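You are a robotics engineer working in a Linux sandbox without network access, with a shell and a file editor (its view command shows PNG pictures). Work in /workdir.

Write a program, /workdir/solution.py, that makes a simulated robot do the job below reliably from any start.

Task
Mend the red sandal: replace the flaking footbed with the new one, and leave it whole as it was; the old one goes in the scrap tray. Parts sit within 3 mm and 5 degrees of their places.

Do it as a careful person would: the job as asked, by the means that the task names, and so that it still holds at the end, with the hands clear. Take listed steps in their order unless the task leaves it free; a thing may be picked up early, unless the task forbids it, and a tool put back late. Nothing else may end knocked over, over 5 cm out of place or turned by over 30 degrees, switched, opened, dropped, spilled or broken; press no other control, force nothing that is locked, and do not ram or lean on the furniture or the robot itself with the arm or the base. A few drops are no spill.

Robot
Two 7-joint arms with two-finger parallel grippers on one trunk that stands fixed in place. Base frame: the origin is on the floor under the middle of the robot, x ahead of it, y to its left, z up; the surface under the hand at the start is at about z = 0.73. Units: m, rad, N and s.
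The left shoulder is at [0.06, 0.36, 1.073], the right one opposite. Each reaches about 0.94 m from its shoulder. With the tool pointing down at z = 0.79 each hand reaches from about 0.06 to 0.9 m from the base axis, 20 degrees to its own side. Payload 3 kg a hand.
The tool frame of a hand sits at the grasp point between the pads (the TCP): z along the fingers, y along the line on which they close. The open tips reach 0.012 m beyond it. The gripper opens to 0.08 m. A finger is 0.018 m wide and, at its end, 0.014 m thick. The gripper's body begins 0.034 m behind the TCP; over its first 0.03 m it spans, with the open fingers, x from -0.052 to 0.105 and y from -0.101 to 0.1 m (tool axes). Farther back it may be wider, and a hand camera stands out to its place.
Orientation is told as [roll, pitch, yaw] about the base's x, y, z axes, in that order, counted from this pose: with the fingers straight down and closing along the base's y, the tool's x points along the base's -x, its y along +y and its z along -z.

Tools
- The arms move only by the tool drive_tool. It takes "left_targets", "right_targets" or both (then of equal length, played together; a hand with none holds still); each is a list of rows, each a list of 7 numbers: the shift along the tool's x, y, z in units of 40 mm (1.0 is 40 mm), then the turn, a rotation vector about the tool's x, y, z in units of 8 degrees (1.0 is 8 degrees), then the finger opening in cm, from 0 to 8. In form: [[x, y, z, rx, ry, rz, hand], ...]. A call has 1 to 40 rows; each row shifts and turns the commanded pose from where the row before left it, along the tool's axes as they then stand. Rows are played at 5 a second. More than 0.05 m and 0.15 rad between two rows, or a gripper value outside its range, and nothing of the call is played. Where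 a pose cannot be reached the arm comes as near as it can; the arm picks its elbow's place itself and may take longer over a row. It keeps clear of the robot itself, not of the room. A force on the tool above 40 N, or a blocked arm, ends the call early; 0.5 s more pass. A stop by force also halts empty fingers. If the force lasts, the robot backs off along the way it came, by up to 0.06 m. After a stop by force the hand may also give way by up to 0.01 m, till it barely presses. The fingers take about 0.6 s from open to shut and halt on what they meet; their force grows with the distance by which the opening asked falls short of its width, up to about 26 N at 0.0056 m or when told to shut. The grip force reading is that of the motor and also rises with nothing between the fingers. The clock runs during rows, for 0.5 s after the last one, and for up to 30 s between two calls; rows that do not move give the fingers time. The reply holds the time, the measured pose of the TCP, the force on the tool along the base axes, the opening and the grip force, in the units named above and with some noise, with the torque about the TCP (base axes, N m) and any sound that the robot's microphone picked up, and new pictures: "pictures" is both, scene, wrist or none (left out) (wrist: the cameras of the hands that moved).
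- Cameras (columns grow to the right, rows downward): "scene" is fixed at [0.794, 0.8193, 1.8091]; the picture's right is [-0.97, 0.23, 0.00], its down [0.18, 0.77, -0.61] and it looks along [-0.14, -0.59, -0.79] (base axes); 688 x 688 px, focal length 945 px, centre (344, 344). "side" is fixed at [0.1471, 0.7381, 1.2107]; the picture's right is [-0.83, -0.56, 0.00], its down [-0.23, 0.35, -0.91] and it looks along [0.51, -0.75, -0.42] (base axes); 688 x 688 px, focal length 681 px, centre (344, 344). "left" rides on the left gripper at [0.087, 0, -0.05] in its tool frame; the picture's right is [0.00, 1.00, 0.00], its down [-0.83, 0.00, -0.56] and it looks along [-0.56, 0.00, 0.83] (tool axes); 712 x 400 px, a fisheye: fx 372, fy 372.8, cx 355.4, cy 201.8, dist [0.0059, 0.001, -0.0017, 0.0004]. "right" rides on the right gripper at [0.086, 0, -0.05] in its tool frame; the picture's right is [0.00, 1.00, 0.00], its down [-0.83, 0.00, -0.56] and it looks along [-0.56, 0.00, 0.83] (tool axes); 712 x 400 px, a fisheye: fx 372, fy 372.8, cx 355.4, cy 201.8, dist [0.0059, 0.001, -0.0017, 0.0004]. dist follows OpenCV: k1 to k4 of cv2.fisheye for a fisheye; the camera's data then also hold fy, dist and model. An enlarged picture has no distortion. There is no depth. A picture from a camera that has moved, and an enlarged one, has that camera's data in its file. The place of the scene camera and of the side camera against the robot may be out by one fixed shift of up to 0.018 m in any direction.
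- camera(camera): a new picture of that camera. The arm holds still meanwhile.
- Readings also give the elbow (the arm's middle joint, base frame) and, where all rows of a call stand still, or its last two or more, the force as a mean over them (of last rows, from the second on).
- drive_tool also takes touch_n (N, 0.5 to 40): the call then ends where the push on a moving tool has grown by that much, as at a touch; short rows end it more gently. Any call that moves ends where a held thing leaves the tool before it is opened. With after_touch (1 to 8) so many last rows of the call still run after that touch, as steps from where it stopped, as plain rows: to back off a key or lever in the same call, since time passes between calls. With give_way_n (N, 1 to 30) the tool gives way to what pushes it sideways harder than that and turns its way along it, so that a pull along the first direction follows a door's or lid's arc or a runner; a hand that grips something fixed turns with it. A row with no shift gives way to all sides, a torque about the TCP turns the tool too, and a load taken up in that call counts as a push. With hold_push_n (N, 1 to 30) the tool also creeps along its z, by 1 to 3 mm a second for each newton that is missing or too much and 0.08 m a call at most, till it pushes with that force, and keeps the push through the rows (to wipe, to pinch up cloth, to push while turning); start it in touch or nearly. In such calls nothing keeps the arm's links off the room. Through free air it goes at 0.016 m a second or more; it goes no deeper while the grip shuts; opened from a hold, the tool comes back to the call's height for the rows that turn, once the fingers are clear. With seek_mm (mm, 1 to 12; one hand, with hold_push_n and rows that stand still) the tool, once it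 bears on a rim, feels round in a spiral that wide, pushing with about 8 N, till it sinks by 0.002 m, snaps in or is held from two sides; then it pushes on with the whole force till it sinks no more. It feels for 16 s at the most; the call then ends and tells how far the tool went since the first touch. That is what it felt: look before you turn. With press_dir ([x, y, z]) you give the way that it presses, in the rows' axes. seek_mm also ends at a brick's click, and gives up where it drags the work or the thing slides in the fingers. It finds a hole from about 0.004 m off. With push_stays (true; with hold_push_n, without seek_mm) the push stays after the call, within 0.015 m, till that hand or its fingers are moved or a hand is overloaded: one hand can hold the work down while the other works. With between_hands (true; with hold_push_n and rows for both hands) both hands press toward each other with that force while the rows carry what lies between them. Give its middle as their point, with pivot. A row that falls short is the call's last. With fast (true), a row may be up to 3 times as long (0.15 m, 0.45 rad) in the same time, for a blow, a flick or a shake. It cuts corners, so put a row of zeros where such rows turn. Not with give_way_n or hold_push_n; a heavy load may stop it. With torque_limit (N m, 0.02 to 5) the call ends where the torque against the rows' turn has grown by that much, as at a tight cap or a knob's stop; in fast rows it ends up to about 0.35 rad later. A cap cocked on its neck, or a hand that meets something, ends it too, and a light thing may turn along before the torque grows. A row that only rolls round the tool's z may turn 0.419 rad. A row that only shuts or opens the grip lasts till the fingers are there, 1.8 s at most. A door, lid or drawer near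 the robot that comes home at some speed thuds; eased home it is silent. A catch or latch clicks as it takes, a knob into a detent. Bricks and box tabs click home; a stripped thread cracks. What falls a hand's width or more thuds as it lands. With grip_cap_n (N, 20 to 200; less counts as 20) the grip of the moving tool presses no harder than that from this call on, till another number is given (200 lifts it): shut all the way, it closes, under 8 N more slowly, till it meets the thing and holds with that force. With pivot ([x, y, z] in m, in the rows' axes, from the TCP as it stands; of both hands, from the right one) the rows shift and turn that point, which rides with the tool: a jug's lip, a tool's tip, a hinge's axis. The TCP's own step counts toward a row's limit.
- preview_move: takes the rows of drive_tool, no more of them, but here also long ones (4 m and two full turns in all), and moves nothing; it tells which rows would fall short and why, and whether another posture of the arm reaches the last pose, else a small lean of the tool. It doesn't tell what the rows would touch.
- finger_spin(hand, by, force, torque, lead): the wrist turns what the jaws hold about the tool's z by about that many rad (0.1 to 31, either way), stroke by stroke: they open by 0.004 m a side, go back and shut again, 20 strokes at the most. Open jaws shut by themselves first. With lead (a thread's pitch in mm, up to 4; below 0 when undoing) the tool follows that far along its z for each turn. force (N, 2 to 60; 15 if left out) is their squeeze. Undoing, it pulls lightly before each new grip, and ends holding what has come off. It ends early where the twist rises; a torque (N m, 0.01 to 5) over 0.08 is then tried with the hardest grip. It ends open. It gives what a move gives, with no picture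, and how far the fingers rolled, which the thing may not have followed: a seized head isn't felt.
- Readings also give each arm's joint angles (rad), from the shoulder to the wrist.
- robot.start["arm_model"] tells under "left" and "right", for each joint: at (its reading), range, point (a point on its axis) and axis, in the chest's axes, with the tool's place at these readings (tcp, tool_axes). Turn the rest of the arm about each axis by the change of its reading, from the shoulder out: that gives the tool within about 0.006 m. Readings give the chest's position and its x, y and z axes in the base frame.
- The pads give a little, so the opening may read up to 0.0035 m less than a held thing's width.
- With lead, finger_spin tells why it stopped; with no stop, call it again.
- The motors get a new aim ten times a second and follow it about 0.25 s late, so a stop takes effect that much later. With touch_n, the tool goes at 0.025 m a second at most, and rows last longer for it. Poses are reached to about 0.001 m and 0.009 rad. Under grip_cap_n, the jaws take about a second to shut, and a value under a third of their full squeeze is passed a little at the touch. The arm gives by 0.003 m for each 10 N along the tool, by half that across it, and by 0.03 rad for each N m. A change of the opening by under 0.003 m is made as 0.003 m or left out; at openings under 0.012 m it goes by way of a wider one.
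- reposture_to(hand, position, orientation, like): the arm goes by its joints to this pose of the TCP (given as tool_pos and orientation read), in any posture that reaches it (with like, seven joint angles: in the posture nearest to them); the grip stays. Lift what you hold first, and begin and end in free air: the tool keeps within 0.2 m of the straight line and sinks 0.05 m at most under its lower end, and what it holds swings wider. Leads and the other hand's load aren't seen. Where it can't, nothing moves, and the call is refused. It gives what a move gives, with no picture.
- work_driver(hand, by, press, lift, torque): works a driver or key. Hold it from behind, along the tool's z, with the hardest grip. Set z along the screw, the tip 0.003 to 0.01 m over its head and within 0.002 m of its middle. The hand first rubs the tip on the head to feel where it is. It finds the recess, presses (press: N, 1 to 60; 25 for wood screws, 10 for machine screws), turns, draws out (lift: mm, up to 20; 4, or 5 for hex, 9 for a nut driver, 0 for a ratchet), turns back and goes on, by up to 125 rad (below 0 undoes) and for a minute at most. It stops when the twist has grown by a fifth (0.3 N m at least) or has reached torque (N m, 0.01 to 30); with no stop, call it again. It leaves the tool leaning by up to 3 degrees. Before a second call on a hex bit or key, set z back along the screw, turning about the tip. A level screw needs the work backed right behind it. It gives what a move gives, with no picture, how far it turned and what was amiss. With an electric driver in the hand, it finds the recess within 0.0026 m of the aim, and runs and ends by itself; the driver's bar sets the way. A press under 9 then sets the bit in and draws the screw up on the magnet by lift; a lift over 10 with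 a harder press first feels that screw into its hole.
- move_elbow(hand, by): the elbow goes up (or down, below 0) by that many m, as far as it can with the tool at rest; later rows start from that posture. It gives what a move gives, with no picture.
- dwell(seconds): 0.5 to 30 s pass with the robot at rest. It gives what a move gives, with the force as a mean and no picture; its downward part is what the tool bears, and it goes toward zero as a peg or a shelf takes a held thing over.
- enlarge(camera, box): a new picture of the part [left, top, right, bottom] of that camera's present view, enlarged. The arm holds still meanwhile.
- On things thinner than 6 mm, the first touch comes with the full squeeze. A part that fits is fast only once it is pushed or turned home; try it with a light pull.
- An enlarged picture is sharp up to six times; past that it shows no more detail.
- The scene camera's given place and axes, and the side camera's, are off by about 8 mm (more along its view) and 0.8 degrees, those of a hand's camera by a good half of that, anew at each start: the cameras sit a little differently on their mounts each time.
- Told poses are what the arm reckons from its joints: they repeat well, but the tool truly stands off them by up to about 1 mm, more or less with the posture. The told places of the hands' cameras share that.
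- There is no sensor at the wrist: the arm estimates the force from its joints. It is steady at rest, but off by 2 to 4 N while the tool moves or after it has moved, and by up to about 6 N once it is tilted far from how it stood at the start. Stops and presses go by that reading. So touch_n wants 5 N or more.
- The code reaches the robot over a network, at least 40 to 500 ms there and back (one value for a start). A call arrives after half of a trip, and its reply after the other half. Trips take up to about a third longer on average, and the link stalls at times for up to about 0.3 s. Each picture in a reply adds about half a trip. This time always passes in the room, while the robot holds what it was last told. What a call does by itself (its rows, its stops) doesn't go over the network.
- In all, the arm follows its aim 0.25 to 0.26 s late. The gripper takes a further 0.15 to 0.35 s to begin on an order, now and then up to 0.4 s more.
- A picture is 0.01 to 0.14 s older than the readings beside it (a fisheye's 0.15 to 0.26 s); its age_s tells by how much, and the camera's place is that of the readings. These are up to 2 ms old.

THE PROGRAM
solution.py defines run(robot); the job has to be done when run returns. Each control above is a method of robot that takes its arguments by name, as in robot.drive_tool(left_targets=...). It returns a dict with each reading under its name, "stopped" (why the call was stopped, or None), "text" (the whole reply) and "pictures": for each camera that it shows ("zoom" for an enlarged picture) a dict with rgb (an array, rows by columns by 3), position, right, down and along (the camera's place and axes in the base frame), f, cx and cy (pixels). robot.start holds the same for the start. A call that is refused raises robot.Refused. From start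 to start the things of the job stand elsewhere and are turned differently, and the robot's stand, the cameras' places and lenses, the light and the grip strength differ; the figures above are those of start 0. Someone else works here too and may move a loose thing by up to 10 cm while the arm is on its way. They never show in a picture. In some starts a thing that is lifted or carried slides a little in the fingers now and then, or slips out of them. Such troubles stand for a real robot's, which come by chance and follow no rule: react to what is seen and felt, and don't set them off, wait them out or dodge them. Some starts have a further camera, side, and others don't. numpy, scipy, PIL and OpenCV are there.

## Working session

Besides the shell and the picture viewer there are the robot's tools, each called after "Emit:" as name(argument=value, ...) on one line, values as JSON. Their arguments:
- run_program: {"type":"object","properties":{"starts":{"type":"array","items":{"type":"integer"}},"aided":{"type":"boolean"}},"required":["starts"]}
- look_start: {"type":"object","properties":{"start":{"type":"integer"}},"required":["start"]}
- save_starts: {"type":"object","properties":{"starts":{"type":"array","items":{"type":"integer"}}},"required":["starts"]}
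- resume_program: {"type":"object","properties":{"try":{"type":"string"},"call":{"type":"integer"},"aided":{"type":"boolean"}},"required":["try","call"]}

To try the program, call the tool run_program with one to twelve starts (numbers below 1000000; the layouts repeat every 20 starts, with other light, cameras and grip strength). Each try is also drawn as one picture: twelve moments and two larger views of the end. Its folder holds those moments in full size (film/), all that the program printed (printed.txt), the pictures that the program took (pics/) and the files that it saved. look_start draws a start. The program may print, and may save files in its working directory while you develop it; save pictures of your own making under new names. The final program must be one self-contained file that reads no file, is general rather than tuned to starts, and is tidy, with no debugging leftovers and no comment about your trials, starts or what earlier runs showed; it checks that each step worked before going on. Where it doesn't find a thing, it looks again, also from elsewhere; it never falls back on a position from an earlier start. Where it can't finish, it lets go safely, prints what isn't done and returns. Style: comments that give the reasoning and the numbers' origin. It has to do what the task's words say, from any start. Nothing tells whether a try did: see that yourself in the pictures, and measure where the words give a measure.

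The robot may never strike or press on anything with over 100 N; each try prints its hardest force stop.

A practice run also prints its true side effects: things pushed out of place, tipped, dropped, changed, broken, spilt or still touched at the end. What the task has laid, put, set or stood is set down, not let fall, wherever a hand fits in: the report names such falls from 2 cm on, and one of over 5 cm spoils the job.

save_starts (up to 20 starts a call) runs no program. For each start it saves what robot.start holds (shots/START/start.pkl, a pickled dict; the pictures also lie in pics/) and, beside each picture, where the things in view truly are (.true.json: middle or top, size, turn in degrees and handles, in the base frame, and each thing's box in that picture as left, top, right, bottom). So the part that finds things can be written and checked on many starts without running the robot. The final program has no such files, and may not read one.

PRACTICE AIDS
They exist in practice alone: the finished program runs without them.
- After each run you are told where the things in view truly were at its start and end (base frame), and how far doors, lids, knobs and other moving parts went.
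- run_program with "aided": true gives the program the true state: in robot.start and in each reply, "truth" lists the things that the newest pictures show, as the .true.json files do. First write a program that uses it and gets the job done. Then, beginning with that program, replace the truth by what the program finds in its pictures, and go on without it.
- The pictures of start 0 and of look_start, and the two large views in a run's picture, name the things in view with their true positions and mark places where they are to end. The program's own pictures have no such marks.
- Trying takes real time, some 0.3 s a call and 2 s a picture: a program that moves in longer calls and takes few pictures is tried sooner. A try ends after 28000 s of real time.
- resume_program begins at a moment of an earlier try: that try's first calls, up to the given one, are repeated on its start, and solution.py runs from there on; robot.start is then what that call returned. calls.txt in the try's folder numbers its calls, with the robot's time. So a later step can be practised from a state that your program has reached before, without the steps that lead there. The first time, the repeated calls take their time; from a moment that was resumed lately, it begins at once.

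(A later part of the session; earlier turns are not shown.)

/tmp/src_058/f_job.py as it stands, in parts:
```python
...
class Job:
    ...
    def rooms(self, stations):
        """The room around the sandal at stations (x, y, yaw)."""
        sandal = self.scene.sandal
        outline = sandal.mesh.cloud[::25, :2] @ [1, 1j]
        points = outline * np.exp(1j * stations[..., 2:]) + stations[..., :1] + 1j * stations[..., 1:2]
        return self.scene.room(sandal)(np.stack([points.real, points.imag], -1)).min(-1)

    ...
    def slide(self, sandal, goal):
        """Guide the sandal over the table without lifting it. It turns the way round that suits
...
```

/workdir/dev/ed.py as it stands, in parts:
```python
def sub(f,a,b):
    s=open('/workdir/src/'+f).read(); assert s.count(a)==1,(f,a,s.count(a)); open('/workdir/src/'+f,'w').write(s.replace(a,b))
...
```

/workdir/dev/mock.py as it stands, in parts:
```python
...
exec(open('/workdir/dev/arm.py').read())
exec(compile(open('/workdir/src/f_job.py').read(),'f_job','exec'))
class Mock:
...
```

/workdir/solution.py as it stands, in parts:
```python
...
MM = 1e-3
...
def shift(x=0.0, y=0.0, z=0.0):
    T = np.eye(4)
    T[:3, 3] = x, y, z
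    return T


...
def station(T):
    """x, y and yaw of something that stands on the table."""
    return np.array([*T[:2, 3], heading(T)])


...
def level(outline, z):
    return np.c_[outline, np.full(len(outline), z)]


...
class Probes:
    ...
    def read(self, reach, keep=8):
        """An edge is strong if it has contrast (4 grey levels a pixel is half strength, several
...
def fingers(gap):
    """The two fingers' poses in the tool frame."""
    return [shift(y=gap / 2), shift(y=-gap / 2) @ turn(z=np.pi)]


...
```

```bash
cd /workdir && sed -n 961,1405p solution.py
```

```text
            return False
        # A row turns the shorter way round, so long turns are cut up to keep the wrist's way.
        stages = [T for A, B in zip([self.pose] + poses, poses) for T in self.path(A, B, 1.0)[::-8][::-1]]
        return 'every row is in reach' in self.robot.preview_move(**{self.name + '_targets': self.rows(stages)})['text']

    def look(self, mesh=None, pose=None):
        """Take a picture, and an enlarged one as well of a small mesh at that pose."""
        picture = self.robot.camera(camera=self.name)['pictures'][self.name]
        views = [View(picture, self.camera, self.pose[:3, 3], self.gap)]
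        if mesh is not None and mesh.radius < 30 * MM:
            centre = apply(pose, mesh.centre)
            half = min(picture['f'] * (mesh.radius + 15 * MM) / np.linalg.norm(centre - views[0].pose[:3, 3]), 190)
            u, v = np.clip(views[0].project(centre), half, np.array(picture['rgb'].shape[1::-1]) - half)
            box = [int(u - half), int(v - half), int(u + half), int(v + half)]
            reply = self.robot.enlarge(camera=self.name, box=box)
            views.append(View(reply['pictures']['zoom'], self.camera, self.pose[:3, 3], self.gap))
        return views


# ---------------------------------------------------------------------------------------------
# What is where
# ---------------------------------------------------------------------------------------------

def grips(contact, yaws, tilts, depths):
    """Tool poses in a part's frame, best first. The pads bear on the contact (mm), and the
    fingertips reach beyond it by one of the depths (mm)."""
    return [shift(*np.array(contact) * MM) @ pointing(yaw * DEG, tilt * DEG) @ shift(z=depth * MM - FINGERTIP)
            for tilt in tilts for depth in depths for yaw in yaws]


class Thing:
    """A shape and its pose. A part has also a seat on the sole, grips, its width in them (mm),
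    and the angles about its y axis at which it may lie if it topples."""

    def __init__(self, name, mesh, symmetry=1, seat=None, grips=(), width=0, falls=()):
        self.name, self.mesh, self.symmetry = name, mesh, symmetry
        self.seat, self.grips, self.width = seat, grips, width * MM
        self.rests = [np.eye(4)] + [mesh.toppled(fall * DEG) for fall in falls]
        self.pose, self.lost = None, False

    @property
    def opening(self):
        """8 mm of room beside each pad cover the errors of sight and of the arm many times."""
        return min(self.width + 16 * MM, 80 * MM)

    @property
    def centre(self):
        return apply(self.pose, self.mesh.centre)

    @property
    def round(self):
        return self.symmetry > 2


class Scene:
    """The things of the job, which of them sit on the sole, and what else is on the table."""

    def __init__(self):
        def seat(x, y, z, yaw=0):
            return shift(x * MM, y * MM, z * MM) @ turn(z=yaw * DEG)

        all_round = sorted(range(-150, 181, 30), key=abs)
        # Sole and stand are cut away under a footbed's waist, so the fingers can reach below it
        # there. The shallow grips are for a footbed that has fallen.
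        waist = grips((-22, -3.5, 2.5), (0, 180), (0,), (9, 4, 1.5, 0.5))
        self.old, self.new = (Thing(name, Mesh(footbed_solids(paint), 2), 1, seat(0, 0, SOLE_TOP), waist, 61)
                              for name, paint in (('the old footbed', BROWN), ('the new footbed', CREAM)))
        self.pad = Thing('the heel pad', Mesh([lathe(PAD_PROFILE, BLUE, n=32)], 1.5, creases=True), 12,
                         seat(-90, 0, SOLE_TOP), grips((0, 0, 9), all_round, (0, 20), (2.5,)), 34, (90, 180))
        self.toe = Thing('the toe strap', Mesh(toe_strap_solids(), 1.5), 2,
                         seat(55, 0, FOOTBED_TOP), grips((0, 0, 39), (90, -90), (0, 20, -20), (10,)), 36.5)
        self.ankle = Thing('the ankle strap', Mesh(ankle_strap_solids(), 1.5), 1,
                           seat(-78, 0, FOOTBED_TOP), grips((-4, 0, 58), (0, 180), (0, 20, -20), (6,)), 64.5, (80, -90))
        # A cap's first grip leans outwards, since the straps stand 10 to 15 mm from it.
        cap = Mesh([lathe(CAP_PROFILE, [[BLANK]] + [[BRASS]] * 6)], 1, creases=True)
        self.caps = [Thing(f'the {"left" if y > 0 else "right"} {"front" if x > 0 else "rear"} cap', cap, 12,
                           seat(x, y, TAB_TOP, -90 * np.sign(y)), grips((0, 0, 6), all_round, (18, 0), (1.5,)),
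                           13, (90, 130, 180))
                     for x, y in POSTS]
        self.sandal = Thing('the sandal', None)
        self.tray = Thing('the scrap tray', Mesh(tray_solids(), 4), 2)
        self.parts = [self.old, self.new, self.pad, self.toe, self.ankle] + self.caps
        self.seated = [part for part in self.parts if part is not self.new]
        self._assemblies = {}
        self.update_sandal()
        self.height = TABLE_HEIGHT
        # The new footbed's first pose, where its stand stays.
        self.stand = None
        self.taken, self.fixtures = np.zeros((0, 2)), np.zeros((0, 3))

    def assembly(self, *without):
        """The sole with the parts that sit on it, as one mesh."""
        parts = tuple(part for part in self.parts if part in self.seated and part not in without)
        if parts not in self._assemblies:
            solids = [moved(solid, *part.seat[:3, 3] / MM) for part in parts for solid in part.mesh.solids]
            self._assemblies[parts] = Mesh(sole_solids() + solids, 2)
        return self._assemblies[parts]

    def update_sandal(self):
        """Its shape follows from the parts on it. It is held by the toe strap, or else by the
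        footbed; both drag the sole along by its posts."""
        sandal = self.sandal
        sandal.mesh, sandal.grips = self.assembly(), []
        for handle in (self.old, self.new, self.toe):
            if handle in self.seated:
                sandal.grips, sandal.width = [handle.seat @ grip for grip in handle.grips[:2]], handle.width

    def put(self, thing, pose):
        """Note where a thing is; the sandal takes its parts along."""
        thing.pose = pose
        if thing is self.sandal:
            for part in self.seated:
                part.pose = pose @ part.seat

    def set_seated(self, part, seated):
        self.seated = [other for other in self.seated if other is not part] + ([part] if seated else [])
        self.update_sandal()
        self.put(self.sandal, self.sandal.pose)

    def misfit(self, part):
        """How far a part is from its seat: a distance and an angle."""
        seat = self.sandal.pose @ part.seat
        return distance(part.pose, seat), lean(inv(seat) @ part.pose) if part.round else angle(part.pose, seat)

    def sits_right(self, part):
        """The task allows 3 mm and 5 degrees; 1 mm and 2 degrees of that go to the measurement."""
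        off, turned = self.misfit(part)
        return off < 2 * MM and turned < 3 * DEG

    def is_fast(self, part):
        """Whether a part is a cap so far down on its post that it may have clicked."""
        return part in self.caps and self.misfit(part)[0] < 4 * MM

    def is_scrapped(self):
        """Whether the old footbed lies flat, all of it inside the tray's rim and below it."""
        points = apply(inv(self.tray.pose) @ self.old.pose, self.old.mesh.vertices)
        return (abs(points) < TRAY_RIM).all()

    def grounded(self, mesh, pose):
        """Views from above tell a height to 4 mm only. What is that near the table, or the
        tray's floor 4 mm over it, lies on it."""
        in_tray = (abs(apply(inv(self.tray.pose) @ pose, mesh.centre)[:2]) < TRAY_RIM[:2]).all()
        gap = apply(pose, mesh.vertices)[:, 2].min() - self.height - 4 * MM * in_tray
        return raised(pose, -gap) if abs(gap) < 5 * MM else pose

    def shapes(self, *without):
        """Mesh and pose of everything known, less some things."""
        shapes = [(thing.mesh, thing.pose) for thing in self.parts + [self.tray]
                  if thing not in self.seated + list(without)]
        if self.sandal not in without:
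            shapes.append((self.assembly(*without), self.sandal.pose))
        return [(mesh, pose) for mesh, pose in shapes if pose is not None]

    def cloud(self, without=None):
        """Points on everything that a hand could hit, less one thing."""
        stand = [] if self.stand is None else [apply(self.stand, STAND)]
        return np.vstack([self.fixtures] + stand + [apply(pose, mesh.cloud) for mesh, pose in self.shapes(without)])

    def room(self, without=None):
        """A function that gives, for points, how far the bare table reaches around each."""
        tree = cKDTree(np.vstack([self.taken, self.cloud(without)[:, :2]]))
        return lambda points: tree.query(points[..., :2], distance_upper_bound=0.1)[0].clip(0, 0.1)

    def map_table(self, views):
        """Mark where no view shows bare table and no known thing lies. Beyond the table's near
        edge that is a wall or the leaflet, whose face rises 2.75 to 1 up to 0.265 m."""
        cell = 5 * MM
        x, y = np.meshgrid(np.arange(0.15, 1.15, cell), np.arange(-0.8, 0.8, cell), indexing='ij')
        cells = np.stack([x, y, np.full_like(x, self.height)], -1)
        self.fixtures = np.zeros((0, 3))
        bare = cKDTree(self.cloud()[:, :2]).query(cells[..., :2], distance_upper_bound=0.1)[0] < 10 * MM
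        for view in views:
            bare |= pick_up(view.colour(TABLE) * view.unblocked(), view.project(cells), outside=0) > 0.6
        # Joints and scuffs in the planks are narrower than 25 mm, and so are green specks elsewhere.
        for operation in (cv2.MORPH_CLOSE, cv2.MORPH_OPEN):
            bare = cv2.morphologyEx(bare.astype(np.uint8), operation, np.ones((5, 5)))
        patches = cv2.connectedComponents(bare)[1]
        bare = patches == np.bincount(patches[bare > 0]).argmax()
        self.taken = cells[~bare][:, :2]
        edge = np.percentile(x[bare.argmax(0), 0][abs(y[0]) < 0.35], 90)
        tops = np.minimum(3 * (x - np.maximum.accumulate(np.where(bare, x, -1), axis=0)), 0.275)
        rim = ~bare & (x > edge + 0.02) & (cv2.dilate(bare.astype(np.uint8), np.ones((41, 41))) > 0)
        rim[1::2] = rim[:, 1::2] = False
        self.fixtures = np.vstack([(cells + (tops - drop)[..., None] * UP)[rim & (tops > drop)]
                                   for drop in np.arange(0, 0.275, 0.035)])


# ---------------------------------------------------------------------------------------------
# The job
# ---------------------------------------------------------------------------------------------

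# From 70 mm back along the fingers, a gripping place lies in the middle of the hand's picture.
BACK = shift(z=-70 * MM)
# A mesh at its true pose has about half of its outline on edges, a misplaced one under a third.
SEEN, SURE = 0.3, 0.38
# Spreads, shifts then turns. A thing that lies flat is sought this far around where it was:
FLAT = np.array([3 * MM, 3 * MM, 0.7 * MM, 0.15 * DEG, 0.15 * DEG, 2 * DEG])
# In the tool frame, a part sits about as it was gripped, or it has slid between the pads
# and turned about the line that joins them; in the other ways they keep it.
FIRM = np.array([1 * MM, 0.7 * MM, 0.1 * MM, 0.7 * DEG, 1 * DEG, 1 * DEG])
SLID = np.array([3 * MM, 0.7 * MM, 4 * MM, 0.7 * DEG, 4 * DEG, 1 * DEG])
# Points across the top of the tray, which keep a leaning hand's camera from dipping into it.
TRAY_LID = level(np.mgrid[-0.15:0.151:0.015, -0.09:0.091:0.015].reshape(2, -1).T, 0.035)
NOTHING = np.zeros((0, 3))
# Leaning further than this, a part lies on its side or is upside down.
TOPPLED = 50 * DEG
ATTEMPTS = 6


class Job:
    def __init__(self, robot):
        readings = dict(robot.start)
        self.hands = self.left, self.right = Hand(robot, readings, 'left'), Hand(robot, readings, 'right')
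        self.scene = Scene()
        self.setbacks = Setback, robot.Refused
        self.random = np.random.default_rng(0)
        # How often the present step has failed, and where the sandal stood at first.
        self.attempt, self.home = 0, None

    def other(self, hand):
        return self.right if hand is self.left else self.left

    # ----- getting about

    def is_clear(self, pose, cloud, opening, margin=1.5 * MM):
        """Whether a hand at a pose keeps off the table and off the points of a cloud."""
        boxes = hand_boxes(opening)
        return apply(pose, corners(boxes))[:, 2].min() > self.scene.height and clearance(boxes, pose, cloud) > margin

    def travel(self, hand, goal, land=True):
        """Go up, across and, to land, down to a pose. The way is no higher than it takes to
        pass everything: what slips out of the fingers then has the least way to fall."""
        cloud = np.vstack([self.scene.cloud(hand.load), self.other(hand).shell])
        boxes = hand_boxes(max(hand.opening, hand.gap))
        if hand.load:
            held = apply(hand.hold, hand.load.mesh.vertices)
            boxes = np.concatenate([boxes, [[held.min(0), held.max(0)]]])
        start, margin = hand.pose, (7 if hand.load else 15) * MM
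        for height in min(start[2, 3], goal[2, 3]) + 0.004 * np.arange(36) ** 1.3:
            A, B = (raised(T, max(height - T[2, 3], 0)) for T in (start, goal))
            if all(clearance(boxes, T, cloud) > margin for T in [A] + hand.path(A, B, 15 * MM)):
                return hand.move(A, B, goal if land else B)
        raise Setback(f'the {hand.name} hand finds no clear way')

    def can_work(self, hand, poses):
        """Send the other hand to rest, and tell whether this one then gets through the poses."""
        other = self.other(hand)
        self.rest(other, high=any(other.side * T[1, 3] > 0.13 for T in poses))
        return all(self.is_clear(T, other.shell, 80 * MM, 30 * MM) for T in poses) and hand.can_reach(poses)

    def rest(self, hand, high=False):
        """Take an idle hand straight ahead of its shoulder, which keeps its elbow in. Where the other
        is to work on this side, it goes so high that the other's wrist, 0.3 m long, fits under it."""
        homes = [shift(0.57, hand.side * 0.34, TABLE_HEIGHT + height) @ pointing(hand.easy_yaw)
                 for height in (0.28, 0.43)[high:]]
        if min(distance(hand.pose, home) for home in homes) > 0.02:
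            self.travel(hand, homes[0])
            hand.swing_elbow()

    # ----- seeing

    def look(self, hand, thing=None):
        """Views from where the hand is, with a closer one of a thing that is small."""
        if hand.load:
            self.scene.put(hand.load, hand.pose @ hand.hold)
        return hand.look(thing.mesh, thing.pose) if thing else hand.look()

    def survey(self):
        """Pictures of the whole table from 0.42 m. The hands stay above 1.03 m, over the
        leaflet, and apart. The fingers hide other spots each time, and others at each attempt."""
        views = []
        for hand in self.hands:
            yaw = -hand.side * (self.attempt % 3) * 20 * DEG
            for x, y, elevation in ((0.82, 0.18, 70), (0.62, 0.32, 85), (0.40, 0.24, 85)) if not hand.load else ():
                self.travel(hand, aimed([x, hand.side * y, TABLE_HEIGHT], yaw, elevation * DEG, 0.42))
                views += hand.look()
        return views

    def look_around(self, hand, thing):
        """Views of a thing from 0.28 m and from three sides, as far as the hand gets there."""
        views = []
        for yaw in np.array([45, -45, -135]) + (self.attempt % 3 and self.random.uniform(-30, 30)):
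            pose = aimed(thing.centre, hand.side * yaw * DEG, 70 * DEG, 0.28)
            if self.is_clear(pose, self.scene.cloud(), hand.opening, 0.02) and self.can_work(hand, [pose]):
                with suppress(Setback):
                    self.travel(hand, pose)
                    hand.swing_elbow()
                    views += self.look(hand, thing)
        return views

    def detect(self, thing, views, rests, heights, reach=np.inf):
        """Search pictures for a thing in one of the resting poses, at any yaw, at about one of the
        heights over the table and within reach of where it was. Returns the best pose and its support."""
        scene, mesh = self.scene, thing.mesh
        loose = self.home is not None and thing in scene.parts
        others = scene.shapes(thing) if loose else []
        twins = [part.centre for part in scene.parts if loose and part is not thing]
        pitch = np.clip(mesh.radius / 8, 4 * MM, 15 * MM)
        stride = max(10 * DEG, pitch / mesh.radius)
        grid = np.mgrid[0.2:1.0:pitch, -0.7:0.7:pitch].reshape(2, -1).T
        if reach < np.inf:
            grid = grid[np.linalg.norm(grid - thing.centre[:2], axis=1) < reach + pitch]
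        if thing in scene.caps:
            grid = grid[cKDTree(np.array(twins)[:, :2]).query(grid)[0] > 10 * MM]
        guesses = [(0.0, thing.pose), (0.0, scene.sandal.pose @ thing.seat)] if loose else []
        for height in heights:
            places = level(grid, scene.height + height)
            if thing.round:
                # It makes much the same spot however it lies, which spares the search elsewhere.
                spots = [pose[:3, 3] for _, pose in candidates(mesh, views, np.eye(4), np.zeros(1), places, 4)]
                places = places[cKDTree(spots).query(places)[0] < 12 * MM]
            for rest in rests:
                yaws = np.arange(0, 2 * np.pi / (thing.symmetry if abs(rest[2, 2]) > 0.99 else 1), stride)
                guesses += candidates(mesh, views, rest, yaws, places, 3 if len(rests) < 5 else 1)
        spreads = [np.array([pitch / 2, pitch / 2, 3 * MM, 0.1 * DEG, 0.1 * DEG, 0.4 * stride]),
                   np.array([pitch / 2, pitch / 2, 6 * MM, 6 * DEG, 6 * DEG, 0.4 * stride])][:1 + loose]
        fits = [(thing.pose, 0.0, -np.inf)]
        for score, guess in guesses:
            pose, support = fit_tightest(mesh, guess, views, spreads, shift(*apply(guess, mesh.centre)), others)
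            # A footbed also fits the other one and the sole, a cap any of its three twins.
            if not loose or (roofed(apply(pose, mesh.skin[:100]), others).mean() < 0.5
                             and np.linalg.norm(twins - apply(pose, mesh.centre), axis=1).min() > 8 * MM):
                fits.append((pose, support, score))
        pose, support, _ = max(fits, key=lambda f: f[1] + 0.2 * f[2] / len(views))
        if thing.pose is not None and lean(pose) < 45 * DEG:
            # Of the turns that look alike, it keeps the one nearest to what it had.
            pose = min((pose @ turn(z=2 * np.pi * k / thing.symmetry) for k in range(thing.symmetry)),
                       key=lambda T: abs(wrap(heading(T) - heading(thing.pose))))
        return pose, support

    def track(self, thing, views):
        """Correct a thing's pose by new views; a seated part goes with the whole sandal. The
        tray shows hardly more than its rim, which does not tell its height."""
        scene = self.scene
        thing = scene.sandal if thing in scene.seated else thing
        pose, spread = thing.pose, FLAT * [1, 1, 1, 1, 1, not thing.round]
        if thing is scene.tray:
            pose, spread = shift(*pose[:2, 3], scene.height) @ turn(z=heading(pose)), FLAT * [1, 1, 0, 0, 0, 1]
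        pose, support = fit(thing.mesh, pose, views, spread, others=scene.shapes(thing))
        thing.lost = support < SEEN
        if thing.lost:
            raise Setback(f'{thing.name} is not where it was')
        scene.put(thing, pose)

    def get_bearings(self, sandal):
        """Find the things, learn how the cameras sit, and map the table."""
        scene = self.scene
        views = self.survey()
        for hand in self.hands:
            own = [view for view in views if view.camera is hand.camera]
            hand.camera.learn_tint(own)
            calibrate(own)
        for thing, height in ((sandal, 0), (scene.tray, 0), (scene.new, 16 * MM)):
            pose, support = self.detect(thing, views, [np.eye(4)], [height])
            if support < SEEN:
                raise Setback(f'{thing.name} is not to be seen')
            scene.put(thing, pose)
        scene.map_table(views)
        # Seen from opposite sides, an error in a camera's axes cannot pass for a shift.
        close = [view for hand in self.hands for view in self.look_around(hand, sandal)]
        if len(close) < 4:
            raise Setback('the sandal cannot be seen from enough sides')
        pose = calibrate(close, sandal.mesh, sandal.pose)
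        if any(fit(sandal.mesh, pose, [view], FLAT / 5)[1] < SEEN for view in close):
            raise Setback('the pictures do not agree on the sandal')
        scene.height = pose[2, 3]
        scene.put(sandal, shift(*pose[:3, 3]) @ turn(z=heading(pose)))
        self.track(scene.tray, views)
        self.track(scene.new, views)
        self.home, scene.stand = sandal.pose, scene.new.pose

    # ----- gripping

    def choose(self, part, targets, grips, hands=None, avoid=NOTHING):
        """The first target, with the best hand and grip, for which the hand fits and reaches
        at both ends. At the target it also keeps off the points to avoid. Best is an early grip
        with 5 mm of room, a wrist far from its stops, and the hand on whose side the work is.
        If a step keeps failing, chance varies the choice."""
        cloud = self.scene.cloud(part)
        usable = [(0.1 * rank + (not self.is_clear(part.pose @ grip, cloud, part.opening, 5 * MM))
                   + (self.attempt > 1) * self.random.random(), grip)
                  for rank, grip in enumerate(grips) if self.is_clear(part.pose @ grip, cloud, part.opening)]
        cloud, previews = np.vstack([cloud, avoid]), 0
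        for target in islice(targets, 400 if usable else 0):
            def cost(option):
                hand, rank, grip = option
                middle = (part.pose[1, 3] + target[1, 3]) / 2 - self.scene.sandal.pose[1, 3]
                twist = max(abs(hand.angles(T @ grip)[2] - hand.easy_yaw) for T in (part.pose, target))
                return rank + 2 * max(twist - 100 * DEG, 0) + 20 * max(-hand.side * middle, 0)

            fitting = [(rank, grip) for rank, grip in usable if self.is_clear(target @ grip, cloud, part.opening)]
            options = [(hand, *option) for hand in hands or self.hands for option in fitting]
            for hand, _, grip in sorted(options, key=cost):
                here, there = part.pose @ grip, target @ grip
                if self.can_work(hand, [here @ BACK, here, there, there @ BACK]):
                    return hand, grip, target
                previews += 1
            if previews > 60:
                break
        raise Cramped(f'no grip on {part.name} serves')

    def take_hold(self, hand, part, grip):
        """Look at a part from above its grip, go down on it and shut the fingers. Where the
        other hand is to come close, the elbow goes out to make room for its forearm."""
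        hand.opening = part.opening
        self.travel(hand, part.pose @ grip @ BACK)
        hand.swing_elbow(0.5 if self.scene.is_fast(part) else 0)
        self.track(part, self.look(hand, None if part in self.scene.seated else part))
        pose = part.pose @ grip
        hand.move(pose @ shift(z=-55 * MM))
        if hand.creep(pose):
            raise Setback(f'something is in the way at {part.name}')
        hand.settle(pose, 0.8 * MM)
        hand.set_fingers(0)
        if abs(hand.gap - part.width) > 4 * MM:
            raise Setback(f'the fingers missed {part.name}')
        hand.load, hand.hold = part, inv(hand.pose) @ part.pose

    def hold_down(self, holder, cap):
        """Bear on the toe strap with shut fingertips, leaning away from the hand at the cap. The
        nearer to the cap, the less the sandal levers; this leaves 12 mm between the hands. The
        lever is still over 2 to 1, so it takes 11 N to keep the sandal flat against a pull of 5 N."""
        across = (6 if cap.seat[0, 3] > 0 else -8) * MM
        tilt = (35 + 6 * (self.attempt % 2)) * DEG
        spot = (self.scene.toe.pose @ shift(0, holder.side * across, 41 * MM)
                @ pointing(-holder.side * 90 * DEG, tilt) @ shift(-9 * MM, 0, -FINGERTIP))
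        holder.opening = 0
        self.travel(holder, spot @ BACK)
        holder.move(spot @ shift(z=-15 * MM))
        holder.move(raised(spot, 2 * MM), stride=4 * MM)
        if holder.press(11, 12 * MM) < 7:
            raise Setback('the sandal cannot be held down')

    def pop_off(self, hand):
        """Pull a cap in steps of 0.6 mm (2 N) till it pops, or by 6 mm if it is loose already. A pop
        may be another cap's, so this one is off only if the hand feels no pull at 10 mm either."""
        low, idle, hand.sounds = hand.pose, hand.bearing, ''
        for _ in range(10):
            if hand.drive([raised(hand.pose, 0.6 * MM)]) or 'pop' in hand.sounds:
                break
        if idle - hand.bearing < 8:
            hand.creep(raised(low, 10 * MM))
        if idle - hand.bearing > 6:
            hand.creep(low)
            self.scene.set_seated(hand.load, True)
```

```bash
cd /workdir && sed -n 1406,1838p solution.py
```

```text
            raise Stuck(f'{hand.load.name} holds fast')

    def pry(self, cap):
        """Lever a front cap loose with its strap: one that has clicked anew holds with more than the
        15 N at which it slides in the fingers. Held low by one leg, and tipped by 8 degrees over
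        the rear edge of its tabs, the strap lifts the caps by the 2.5 mm of their click."""
        toe, side = self.scene.toe, np.sign(cap.seat[1, 3])
        leg = grips((0, 38 * side, 20), (-90 * side,), (25, 18), (9,))
        hand, grip, _ = self.choose(toe, [toe.pose], leg, [self.left if side > 0 else self.right])
        self.take_hold(hand, toe, grip)
        hand.press(3, 3 * MM)
        edge = toe.pose @ shift(-15 * MM)
        hand.follow([edge @ turn(y=-(8 - abs(k)) * DEG) @ inv(edge) @ hand.pose for k in range(-7, 9)])
        self.track(toe, self.let_go(hand))

    def pick(self, part, targets, grips=None, avoid=NOTHING):
        """Grip a part and draw it straight up, 2 mm past the posts' tips; returns the hand and
        the target that it can bring the part to. A cap holds on with about 5 N, more than the
        sandal weighs, so the other hand holds the sandal down meanwhile."""
        scene, fast, hands = self.scene, self.scene.is_fast(part), None
        if fast:
            part.pose = scene.sandal.pose @ part.seat
            grips, hands = part.grips[:1], [self.left if part.seat[1, 3] > 0 else self.right]
        hand, grip, target = self.choose(part, targets, grips or part.grips, hands, avoid)
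        self.take_hold(hand, part, grip)
        holder, low = self.other(hand), hand.pose
        if fast:
            self.hold_down(holder, part)
            self.pop_off(hand)
        if hand.drive(hand.path(hand.pose, raised(low, 17 * MM), 2 * MM)):
            raise Setback(f'{part.name} did not come up')
        scene.set_seated(part, False)
        if fast:
            holder.move(raised(holder.pose, 8 * MM), stride=2 * MM)
            holder.move(holder.pose @ BACK)
            self.rest(holder)
        if abs(hand.gap - part.width) > 5 * MM:
            raise Setback(f'{part.name} slipped in the fingers')
        return hand, target

    def see_hold(self, hand, views):
        """Measure how the part sits in the fingers; returns whether it is seen there. The foam
        pad is squashed to their opening, which reads 1.4 mm less than the width they hold."""
        scene, part, tool = self.scene, hand.load, views[0].tool
        squash = np.diag([1, (hand.gap + 1.4 * MM) / (36 * MM) if part is scene.pad else 1, 1, 1])
        for spreads in ((FIRM, SLID), (SLID, SLID * [3, 1, 2, 1, 4, 1])):
            pose, support = fit_tightest(part.mesh, tool @ squash @ hand.hold, views, spreads, tool @ squash,
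                                         scene.shapes(part, scene.sandal))
            if support > SEEN:
                hand.hold = inv(tool @ squash) @ pose
                part.pose = tool @ hand.hold
                return True
        return False

    def let_go(self, hand):
        """Open, back off along the fingers and look at the part from there."""
        part = hand.load
        self.scene.put(part, hand.pose @ hand.hold)
        hand.load = None
        hand.set_fingers(part.opening)
        hand.move(hand.pose @ BACK, stride=15 * MM)
        return self.look(hand, part)

    # ----- moving parts

    def hover(self, hand, base, place):
        """Bring the held part over a place on the sandal or the tray, 7 mm higher than posts
        and rim, and measure both. The new footbed will hide the sole, so it stops short first."""
        part = hand.load

        def over():
            return raised(base.pose @ place, 41 * MM - place[2, 3]) @ inv(hand.hold)

        if part is self.scene.new:
            self.travel(hand, shift(y=hand.side * 0.11) @ over(), land=False)
            views = self.look(hand)
            self.see_hold(hand, views)
            self.track(base, views)
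        self.travel(hand, over())
        views = self.look(hand, part)
        if not self.see_hold(hand, views):
            raise Setback(f'{part.name} is not to be seen in the fingers')
        if part is not self.scene.new:
            self.track(base, views)
        # Fingertips that come 2 mm too deep at the very end only stop the hand that much early.
        lowest = raised(base.pose @ place @ inv(hand.hold), 2 * MM)
        if not self.is_clear(lowest, self.scene.cloud(part), part.opening, 0):
            raise Setback(f'{part.name} has slid too far in the fingers')
        hand.move(over())
        hand.settle(over(), 0.35 * MM)

    def free_places(self, part, roomy=False):
        """Poses on bare table with 35 mm of room around the part, the nearest first. Or the roomiest,
        others each time and facing along x, the way in which a hand is freest to lean."""
        scene = self.scene
        room = scene.room(part)
        pitch = 0.045 if roomy else 0.015
        places = level(np.mgrid[0.28:0.8:pitch, -0.6:0.6:pitch].reshape(2, -1).T, scene.height)
        places = places[room(places) > 35 * MM]
        cost = np.linalg.norm(places - part.pose[:3, 3], axis=1)
        if roomy:
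            cost += 0.2 * self.random.random(len(places)) - 10 * room(places)
        strap = part in (scene.toe, scene.ankle)
        if strap:
            # It is too tall to pass a footbed over, so it keeps off the lane between tray and new footbed.
            lane = np.linspace(scene.sandal.pose[:3, 3], [scene.tray.pose[:3, 3], scene.new.pose[:3, 3]], 30)
            cost += 4 * np.maximum(0.18 - cKDTree(lane.reshape(-1, 3)).query(places)[0], 0)
        if strap or roomy:
            # A hand that has no choice of yaw needs its whole span between the part and the leaflet.
            cost += 4 * np.maximum(0.21 - cKDTree(scene.fixtures).query(places)[0], 0)
        quarters = np.array([0, 90, -90, 180]) * DEG
        yaws = quarters[[0, 3, 1, 2]] if roomy else heading(part.pose) + quarters[:4 if part.round else 1]
        outline = part.mesh.cloud[::len(part.mesh.cloud) // 100 + 1]
        poses = (shift(*place) @ turn(z=yaw) for place in places[np.argsort(cost)] for yaw in yaws)
        return (T for T in poses if room(apply(T, outline)).min() > 35 * MM)

    def tray_places(self, part):
        """Poses along the middle of the tray, the lesser turn first. The fingertips reach 6.5 mm
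        below a footbed, so it is let go 9 mm over the tray's floor, which is 4 mm thick."""
        return sorted((self.scene.tray.pose @ shift(z=13 * MM) @ turn(z=yaw) for yaw in (0, np.pi)),
                      key=lambda T: angle(T, part.pose))

    def put_down(self, hand, target):
        """Lower the held part to 1 mm over a pose, or till it or the hand is about to touch."""
        part = hand.load

        def release():
            pose = raised(target, MM) @ inv(hand.hold)
            lowest = apply(pose, corners(hand_boxes(part.opening)))[:, 2].min()
            return raised(pose, max(self.scene.height + MM - lowest, 0))

        self.travel(hand, raised(release(), 10 * MM))
        self.see_hold(hand, self.look(hand, part))
        hand.creep(release())
        views = self.let_go(hand)
        part.pose = target
        return views

    def set_aside(self, part):
        """Take a part off the sandal and stand it on the table."""
        hand, target = self.pick(part, self.free_places(part), avoid=apply(self.scene.tray.pose, TRAY_LID))
        self.track(part, self.put_down(hand, target))

    def scrap(self, part):
        """Lay the old footbed in the tray."""
        tray = self.scene.tray
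        if self.scene.is_scrapped():
            return
        hand, target = self.pick(part, self.tray_places(part))
        place = inv(tray.pose) @ target
        self.hover(hand, tray, place)
        views = self.put_down(hand, tray.pose @ place)
        part.pose = tray.pose @ raised(place, -9 * MM)
        self.track(part, views)
        self.track(tray, views)
        if not self.scene.is_scrapped():
            raise Setback(f'{part.name} does not lie in the tray')

    def thread(self, hand, goal):
        """Lower the held part over its posts. One that stops 3 mm short has caught on a tip; then
        it feels around, by the 1.3 mm that a tip is tapered, unless the fingers have lost it."""
        hand.creep(goal)
        for offset in circle(0, 0, 1.3 * MM, 4):
            if (hand.pose - goal)[2, 3] > 3 * MM and hand.gap > hand.load.width / 2:
                aim = shift(*offset) @ goal
                hand.move(raised(aim, (hand.pose - goal)[2, 3] + 4 * MM), stride=2 * MM)
                hand.creep(aim)
        if distance(hand.pose, goal) > 4 * MM:
            raise Setback(f'{hand.load.name} does not go down on its seat')

    def put_on(self, part):
        """Lower a part onto its posts, or the pad into its hole. A cap is pressed the last
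        2.5 mm, till it clicks; that takes 6 to 10 N."""
        scene, sandal = self.scene, self.scene.sandal
        if part in scene.seated:
            return
        turns = sorted(wrap(np.arange(part.symmetry) * 2 * np.pi / part.symmetry), key=abs) if part.round else [0]
        hand, target = self.pick(part, [sandal.pose @ part.seat @ turn(z=a) for a in turns])
        place = inv(sandal.pose) @ target
        self.hover(hand, sandal, place)
        hand.sounds = ''
        self.thread(hand, raised(sandal.pose @ place @ inv(hand.hold), 2.5 * MM * (part in scene.caps)))
        if part in scene.caps:
            force = hand.press(20, 12 * MM, until='snap')
            # The arm has given by 0.3 mm for each newton, and would jump when the fingers open.
            hand.move(raised(hand.pose, max(force, 0) * 0.3 * MM))
            if 'snap' not in hand.sounds:
                raise Setback(f'{part.name} did not click')
        views = self.let_go(hand)
        scene.set_seated(part, True)
        self.track(part, views)
        spread = np.array([1 * MM, 1 * MM, 1.5 * MM, 1.5 * DEG, 1.5 * DEG, 1 * DEG * (not part.round)])
        part.pose, support = fit(part.mesh, part.pose, views, spread, others=scene.shapes(part))
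        good = support > SEEN and scene.sits_right(part)
        scene.put(sandal, sandal.pose)
        if not good:
            raise Setback(f'{part.name} does not seem to sit right')

    # ----- sliding the sandal

    def rooms(self, stations):
        """The room around the sandal at stations (x, y, yaw)."""
        sandal = self.scene.sandal
        outline = sandal.mesh.cloud[::25, :2] @ [1, 1j]
        points = outline * np.exp(1j * stations[..., 2:]) + stations[..., :1] + 1j * stations[..., 1:2]
        return self.scene.room(sandal)(np.stack([points.real, points.imag], -1)).min(-1)

    def route(self, goal, swing):
        """Poses of the sandal on a way with one bend that keeps clear of everything, while it
        turns by an angle. The way is the best of 150 drawn by chance."""
        pose = self.scene.sandal.pose
        start, end = station(pose), np.r_[goal[:2, 3], heading(pose) + swing]
        bends = start + self.random.random((150, 3)) * (end - start)
        bends += self.random.normal(size=(150, 3)) * [0.04, 0.04, 0.1]
        ways = np.concatenate([np.linspace(start, bends, 15), np.linspace(bends, end, 15)]).swapaxes(0, 1)
        rooms = self.rooms(ways)
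        lengths = np.linalg.norm(np.diff(ways, axis=1) * [1, 1, 0.1], axis=2).sum(1)
        best = np.argmin(50 * (np.maximum(0.03 - rooms, 0) ** 2).sum(1) + 0.2 * lengths)
        if rooms[best].min() < min(8 * MM, rooms[best, [0, -1]].min() - MM):
            raise Setback('there is no clear way for the sandal')
        return [shift(x, y, pose[2, 3]) @ turn(z=yaw) for x, y, yaw in ways[best]]

    def slide(self, sandal, goal):
        """Guide the sandal over the table without lifting it. It turns the way round that suits
        the wrist, and in two grips if the turn is too long for one."""
        swing, targets = wrap(heading(goal) - heading(sandal.pose)), [goal]
        if abs(swing) > 90 * DEG:
            targets.append(next(T for T in self.route(goal, swing) if angle(T, sandal.pose) > abs(swing) / 2))
        hand, grip, target = self.choose(sandal, targets, sandal.grips)
        self.take_hold(hand, sandal, grip)
        swing = hand.angles(target @ inv(hand.hold))[2] - hand.angles(hand.pose)[2]
        stages = [hand.pose] + [T @ inv(hand.hold) for T in self.route(target, swing)]
        hand.follow([T for A, B in zip(stages, stages[1:]) for T in hand.path(A, B, 12 * MM)])
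        self.track(sandal, self.let_go(hand))
        if target is not goal:
            self.slide(sandal, goal)

    def turn_to_work(self, sandal, shunned=None):
        """Toe away from the robot and near its middle, so that each hand has a side to itself. With
        its middle 0.24 m from a shunned part, the straps leave room for a hand there at any yaw."""
        grid = np.mgrid[0.44:0.7:0.01, -0.12:0.125:0.01].reshape(2, -1).T
        stations = np.vstack([station(sandal.pose), level(grid, 0)])
        rooms = self.rooms(stations)
        merit = np.minimum(rooms, 0.06) - 0.2 * np.hypot(stations[:, 0] - 0.5, stations[:, 1])
        if shunned:
            apart = np.linalg.norm(stations[:, :2] - shunned.centre[:2], axis=1)
            merit += 0.5 * (rooms > 20 * MM) * np.minimum(apart, 0.24)
        merit[0] += 0.02 if abs(stations[0, 2]) < 10 * DEG else -1
        if merit.argmax():
            self.slide(sandal, shift(*stations[merit.argmax(), :2], self.scene.height))

    def put_back(self, sandal):
        """Back to where it stood, unless someone has moved something there meanwhile."""
        if self.rooms(station(self.home)) > 3 * MM:
            self.slide(sandal, self.home)

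    # ----- setbacks

    def back_off(self, hand):
        """Free a hand of all but a part that it carries. A part that is down on its seat stays
        there, since a cap that has clicked unheard would take the sandal along."""
        scene, part = self.scene, hand.load
        if part:
            # Fingers that have just lost their part need another moment to shut.
            hand.set_fingers(0)
            scene.put(part, hand.pose @ hand.hold)
            if hand.gap > 1.5 * MM and part is not scene.sandal and scene.misfit(part)[0] > 5 * MM:
                scene.set_seated(part, False)
                return hand.unwind()
        hand.load = None
        if hand.opening == 0 and hand.gap > 1.5 * MM:
            hand.set_fingers(min(hand.gap + 16 * MM, 80 * MM))
        if hand.pose[2, 3] < scene.height + 0.12:
            hand.drive(hand.path(hand.pose, hand.pose @ BACK, 15 * MM))
        hand.unwind()

    def unload(self, hand):
        """Put a carried part down: a footbed on its stand or in the tray, others on the table,
        upright if the hand can get them so and else as they are held."""
        scene, part = self.scene, hand.load
        cloud = scene.cloud(part)
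        berths = [scene.stand] if part is scene.new else self.tray_places(part) if part is scene.old else []
        places = list(islice(self.free_places(part), 60))
        for target in berths + places + [T @ part.mesh.toppled(tipping(part.pose)) for T in places]:
            pose = raised(target, 10 * MM) @ inv(hand.hold)
            if self.is_clear(pose, cloud, part.opening) and self.can_work(hand, [pose]):
                return self.put_down(hand, target)
        raise Setback(f'there is nowhere to put {part.name}')

    def find(self, thing):
        """Look for a thing within 0.16 m of where it was, since it may have been moved by 0.1 m
        or have fallen; failing that, for one that leans on something, and then all over the
        table. Then look at it closely. A part may lie on the table, the stand or the sole."""
        scene, mesh, loose = self.scene, thing.mesh, thing in self.scene.parts
        heights = (1 * MM, 22 * MM) if loose else (0,)

        def looks():
            views = []
            for hand in sorted(self.hands, key=lambda hand: -hand.side * thing.centre[1]):
                if len(views) < 2 and not hand.load:
                    views += self.look_around(hand, thing)
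            return views if len(views) > 1 else views + self.survey()

        before, clicked = thing.pose, thing in scene.seated
        if loose:
            scene.set_seated(thing, False)
        views = looks()
        found = [self.detect(thing, views, thing.rests, heights, 0.16)]
        if loose and found[0][1] < SURE:
            slants = [mesh.toppled(25 * DEG, yaw) for yaw in np.arange(1 if thing.round else 6) * 60 * DEG]
            found.append(self.detect(thing, views, slants, (1 * MM, 14 * MM), 0.16))
        if found[-1][1] < SURE:
            found.append(self.detect(thing, views + self.survey(), thing.rests, heights))
        scene.put(thing, max(found, key=lambda f: f[1])[0])
        views = looks()
        pose, support = self.detect(thing, views, thing.rests, heights, 10 * MM)
        if support < SEEN:
            scene.put(thing, before)
            raise Setback(f'{thing.name} is not to be found')
        if thing.round and abs(pose[2, 2]) > 0.9:
            # Upside down it has the same outline; only the rim of its hole or peg tells.
            flipped = pose @ shift(*mesh.centre) @ turn(y=np.pi) @ shift(*-mesh.centre)
            enlarged = [view for view in views if view.lens.get('model') != 'fisheye']
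            pose = max((pose, flipped), key=lambda T: explained(mesh, T, enlarged, scene.shapes(thing)))
        scene.put(thing, scene.grounded(mesh, pose) if loose else pose)
        if not loose:
            self.track(thing, views)
        elif scene.misfit(thing)[0] < 10 * MM:
            self.track(scene.sandal, views)
            scene.set_seated(thing, scene.sits_right(thing) and (clicked or thing not in scene.caps))

    def regrip(self, part):
        """Take a part to a roomy place, and on the way turn a toppled one back about the line between
        the pads; returns whether a hand could. At the table the hand can lean 25 degrees towards its
        camera and 45 away from it, and a part on its side rights itself from there. One that is
        upside down would roll back, so the hand leans 62 degrees and lets go up to 19 mm higher."""
        pose = part.pose
        fall = tipping(pose) if lean(pose) > TOPPLED else 0.0
        spins = np.arange(0, 360, 30) * DEG if part.round and abs(pose[2, 2]) > 0.9 else [0.0]
        righting = (87, (25,), 19 * MM) if abs(fall) > 150 * DEG else (70, (25, -45), 12 * MM)
        for swing, tilts, lift in [righting] * bool(fall) + [(0, (0, 20, -20, -40), 12 * MM)]:
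            ways = [shift(*part.mesh.centre) @ turn(y=-fall) @ grip
                    for grip in grips((0, 0, 0), (0, 180), tilts, (0.5,))]
            tipped = part.mesh.toppled(fall - np.clip(fall, -swing * DEG, swing * DEG))
            for spin in spins:
                part.pose = pose @ turn(z=spin)
                with suppress(Cramped):
                    targets = (raised(place, lift) @ tipped for place in islice(self.free_places(part, True), 60))
                    hand, target = self.pick(part, targets, ways if fall or part.round else None)
                    self.put_down(hand, raised(target, -lift))
                    self.find(part)
                    return True
        part.pose = pose
        return False

    def make_way(self, part):
        """Get a part out into the open, sliding the sandal off first if no hand fits beside it.
        Then the sandal goes to the best place there now is. A bare sole offers no grip and stays."""
        sandal = self.scene.sandal
        if part is not sandal and part not in self.scene.seated and not self.regrip(part):
            self.turn_to_work(sandal, part)
            self.regrip(part)
        with suppress(Cramped):
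            self.turn_to_work(sandal)

    def recover(self, thing, setback):
        """Get both hands free, learn again where the sandal and a thing are, and see to it that
        the thing stands upright where a hand can get at it and pull it off."""
        scene = self.scene
        for hand in self.hands:
            self.back_off(hand)
        if self.home is None:
            return
        scene.sandal.lost |= thing is scene.sandal or thing in scene.seated
        for base in (scene.sandal, scene.tray):
            if base.lost:
                self.find(base)
        for hand in self.hands:
            if hand.load:
                self.unload(hand)
        if thing is not scene.sandal:
            self.find(thing)
        if isinstance(setback, Stuck) and scene.old in scene.seated and thing.seat[0, 3] > 0:
            self.pry(thing)
        # Upside down, a part takes two turns; it may have to be brought into the open first.
        for count in range(6):
            if lean(thing.pose) > TOPPLED or (isinstance(setback, Cramped) and count == 0):
                self.make_way(thing)
        if lean(thing.pose) > TOPPLED:
            raise Setback(f'{thing.name} cannot be stood up')

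    # ----- the whole

    def insist(self, action, thing):
        """Do a step, and after a setback recover and repeat it. Returns whether it got done."""
        latest = None
        for attempt in range(ATTEMPTS):
            self.attempt = attempt
            try:
                if attempt:
                    self.recover(thing, latest)
                action(thing)
                return True
            except self.setbacks as setback:
                latest = setback
                print(f'Setback: {setback}.')
        return False

    def clear_hands(self):
        """Put down what is held and take both hands away, as far as that can be done."""
        for move in (self.back_off, lambda hand: hand.load and self.unload(hand), self.rest):
            for hand in self.hands:
                with suppress(*self.setbacks):
                    move(hand)

    def mend(self):
        """The caps hold the straps, and the pad's peg goes through the footbed into the sole. The
        front caps go first, since the hand that bears on their strap could lever them about."""
        scene = self.scene
        stack = scene.caps + [scene.ankle, scene.toe, scene.pad]
        steps = ([('find', self.get_bearings, scene.sandal), ('turn', self.turn_to_work, scene.sandal)]
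                 + [('take off', self.set_aside, part) for part in stack]
                 + [('throw out', self.scrap, scene.old)]
                 + [('put on', self.put_on, part) for part in [scene.new] + stack[::-1]]
                 + [('put back', self.put_back, scene.sandal)])
        while steps and self.insist(*steps[0][1:]):
            steps.pop(0)
        self.clear_hands()
        print('Not done: ' + ', '.join(f'{verb} {thing.name}' for verb, _, thing in steps) if steps else 'Done.')


def run(robot):
    Job(robot).mend()
```

```bash
cd /workdir && cat > /tmp/e.py <<'EOF'
exec(open('dev/ed.py').read())
sub('f_job.py','''        """Lever a front cap loose with its strap: one that has clicked anew holds with more than the
        15 N at which it slides in the fingers. Held low by one leg, and tipped by 8 degrees over
        the rear edge of its tabs, the strap lifts the caps by the 2.5 mm of their click."""''',
'''        """Lever a front cap loose with its strap, if it holds with more than the 15 N at which it
        slides in the fingers. Held low by one leg, and tipped by 8 degrees over the rear edge of
        its tabs, the strap lifts the caps by the 2.5 mm of their click."""''')
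sub('f_job.py','''        """Back to where it stood, unless someone has moved something there meanwhile."""
        if self.rooms(station(self.home)) > 3 * MM:
            self.slide(sandal, self.home)
''','''        """Back to where it stood, or to the nearest free place if something has been moved there."""
        offsets = level(np.mgrid[-10:11, -10:11].reshape(2, -1).T * 0.01, 0)
        offsets = offsets[np.linalg.norm(offsets, axis=1).argsort()]
        free = self.rooms(station(self.home) + offsets) > 3 * MM
        self.slide(sandal, shift(*offsets[free.argmax()]) @ self.home)
''')
EOF
python3 /tmp/e.py && dev/build.sh && diff /tmp/fallback_058.py solution.py; awk 'length>120' solution.py | wc -l; python3 -m pyflakes solution.py 2>&1 | head; (time timeout 550 python3 dev/mock.py 3) 2>&1 | tail -8
```

```text
353a354,355
> # Points that fill the wooden stand, 150 by 38 by 16, under the middle of the new footbed.
> STAND = np.mgrid[-78:79:4, -22:23:4, -16:1:8].reshape(3, -1).T * MM
1045c1047
<         # The new footbed's first pose. The stand under it stays there and is no wider.
---
>         # The new footbed's first pose, where its stand stays.
1114,1115c1116,1117
<         stand = [] if self.stand is None else [(self.new.mesh, raised(self.stand, -5 * MM))]
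<         return np.vstack([self.fixtures] + [apply(pose, mesh.cloud) for mesh, pose in self.shapes(without) + stand])
---
>         stand = [] if self.stand is None else [apply(self.stand, STAND)]
>         return np.vstack([self.fixtures] + stand + [apply(pose, mesh.cloud) for mesh, pose in self.shapes(without)])
1407,1409c1409,1411
<         """Lever a front cap loose with its strap: one that has clicked anew holds with more than the
<         15 N at which it slides in the fingers. Held low by one leg, and tipped by 8 degrees over
<         the rear edge of its tabs, the strap lifts the caps by the 2.5 mm of their click."""
---
>         """Lever a front cap loose with its strap, if it holds with more than the 15 N at which it
>         slides in the fingers. Held low by one leg, and tipped by 8 degrees over the rear edge of
>         its tabs, the strap lifts the caps by the 2.5 mm of their click."""
1656,1658c1658,1662
<         """Back to where it stood, unless someone has moved something there meanwhile."""
<         if self.rooms(station(self.home)) > 3 * MM:
<             self.slide(sandal, self.home)
---
>         """Back to where it stood, or to the nearest free place if something has been moved there."""
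>         offsets = level(np.mgrid[-10:11, -10:11].reshape(2, -1).T * 0.01, 0)
>         offsets = offsets[np.linalg.norm(offsets, axis=1).argsort()]
>         free = self.rooms(station(self.home) + offsets) > 3 * MM
>         self.slide(sandal, shift(*offsets[free.argmax()]) @ self.home)
0
python3.13: No module named pyflakes
Done.
3 249 drives 25s tray y -0.25 [(np.float64(-0.37), [0.57, -0.34, 1.01]), (np.float64(-0.364), [0.57, -0.34, 1.01]), (np.float64(-0.362), 'repost')] 30 reposts 0 [(np.float64(2.4), np.float64(0.22), np.float64(0.0), 'swing_elbow', 'pick'), (np.float64(3.0), np.float64(0.29), np.float64(0.0), 'swing_elbow', 'get_bearings'), (np.float64(3.6), np.float64(0.3), np.float64(0.0), 'swing_elbow', 'pick')]

real	0m25.668s
user	0m28.543s
sys	0m0.789s
```

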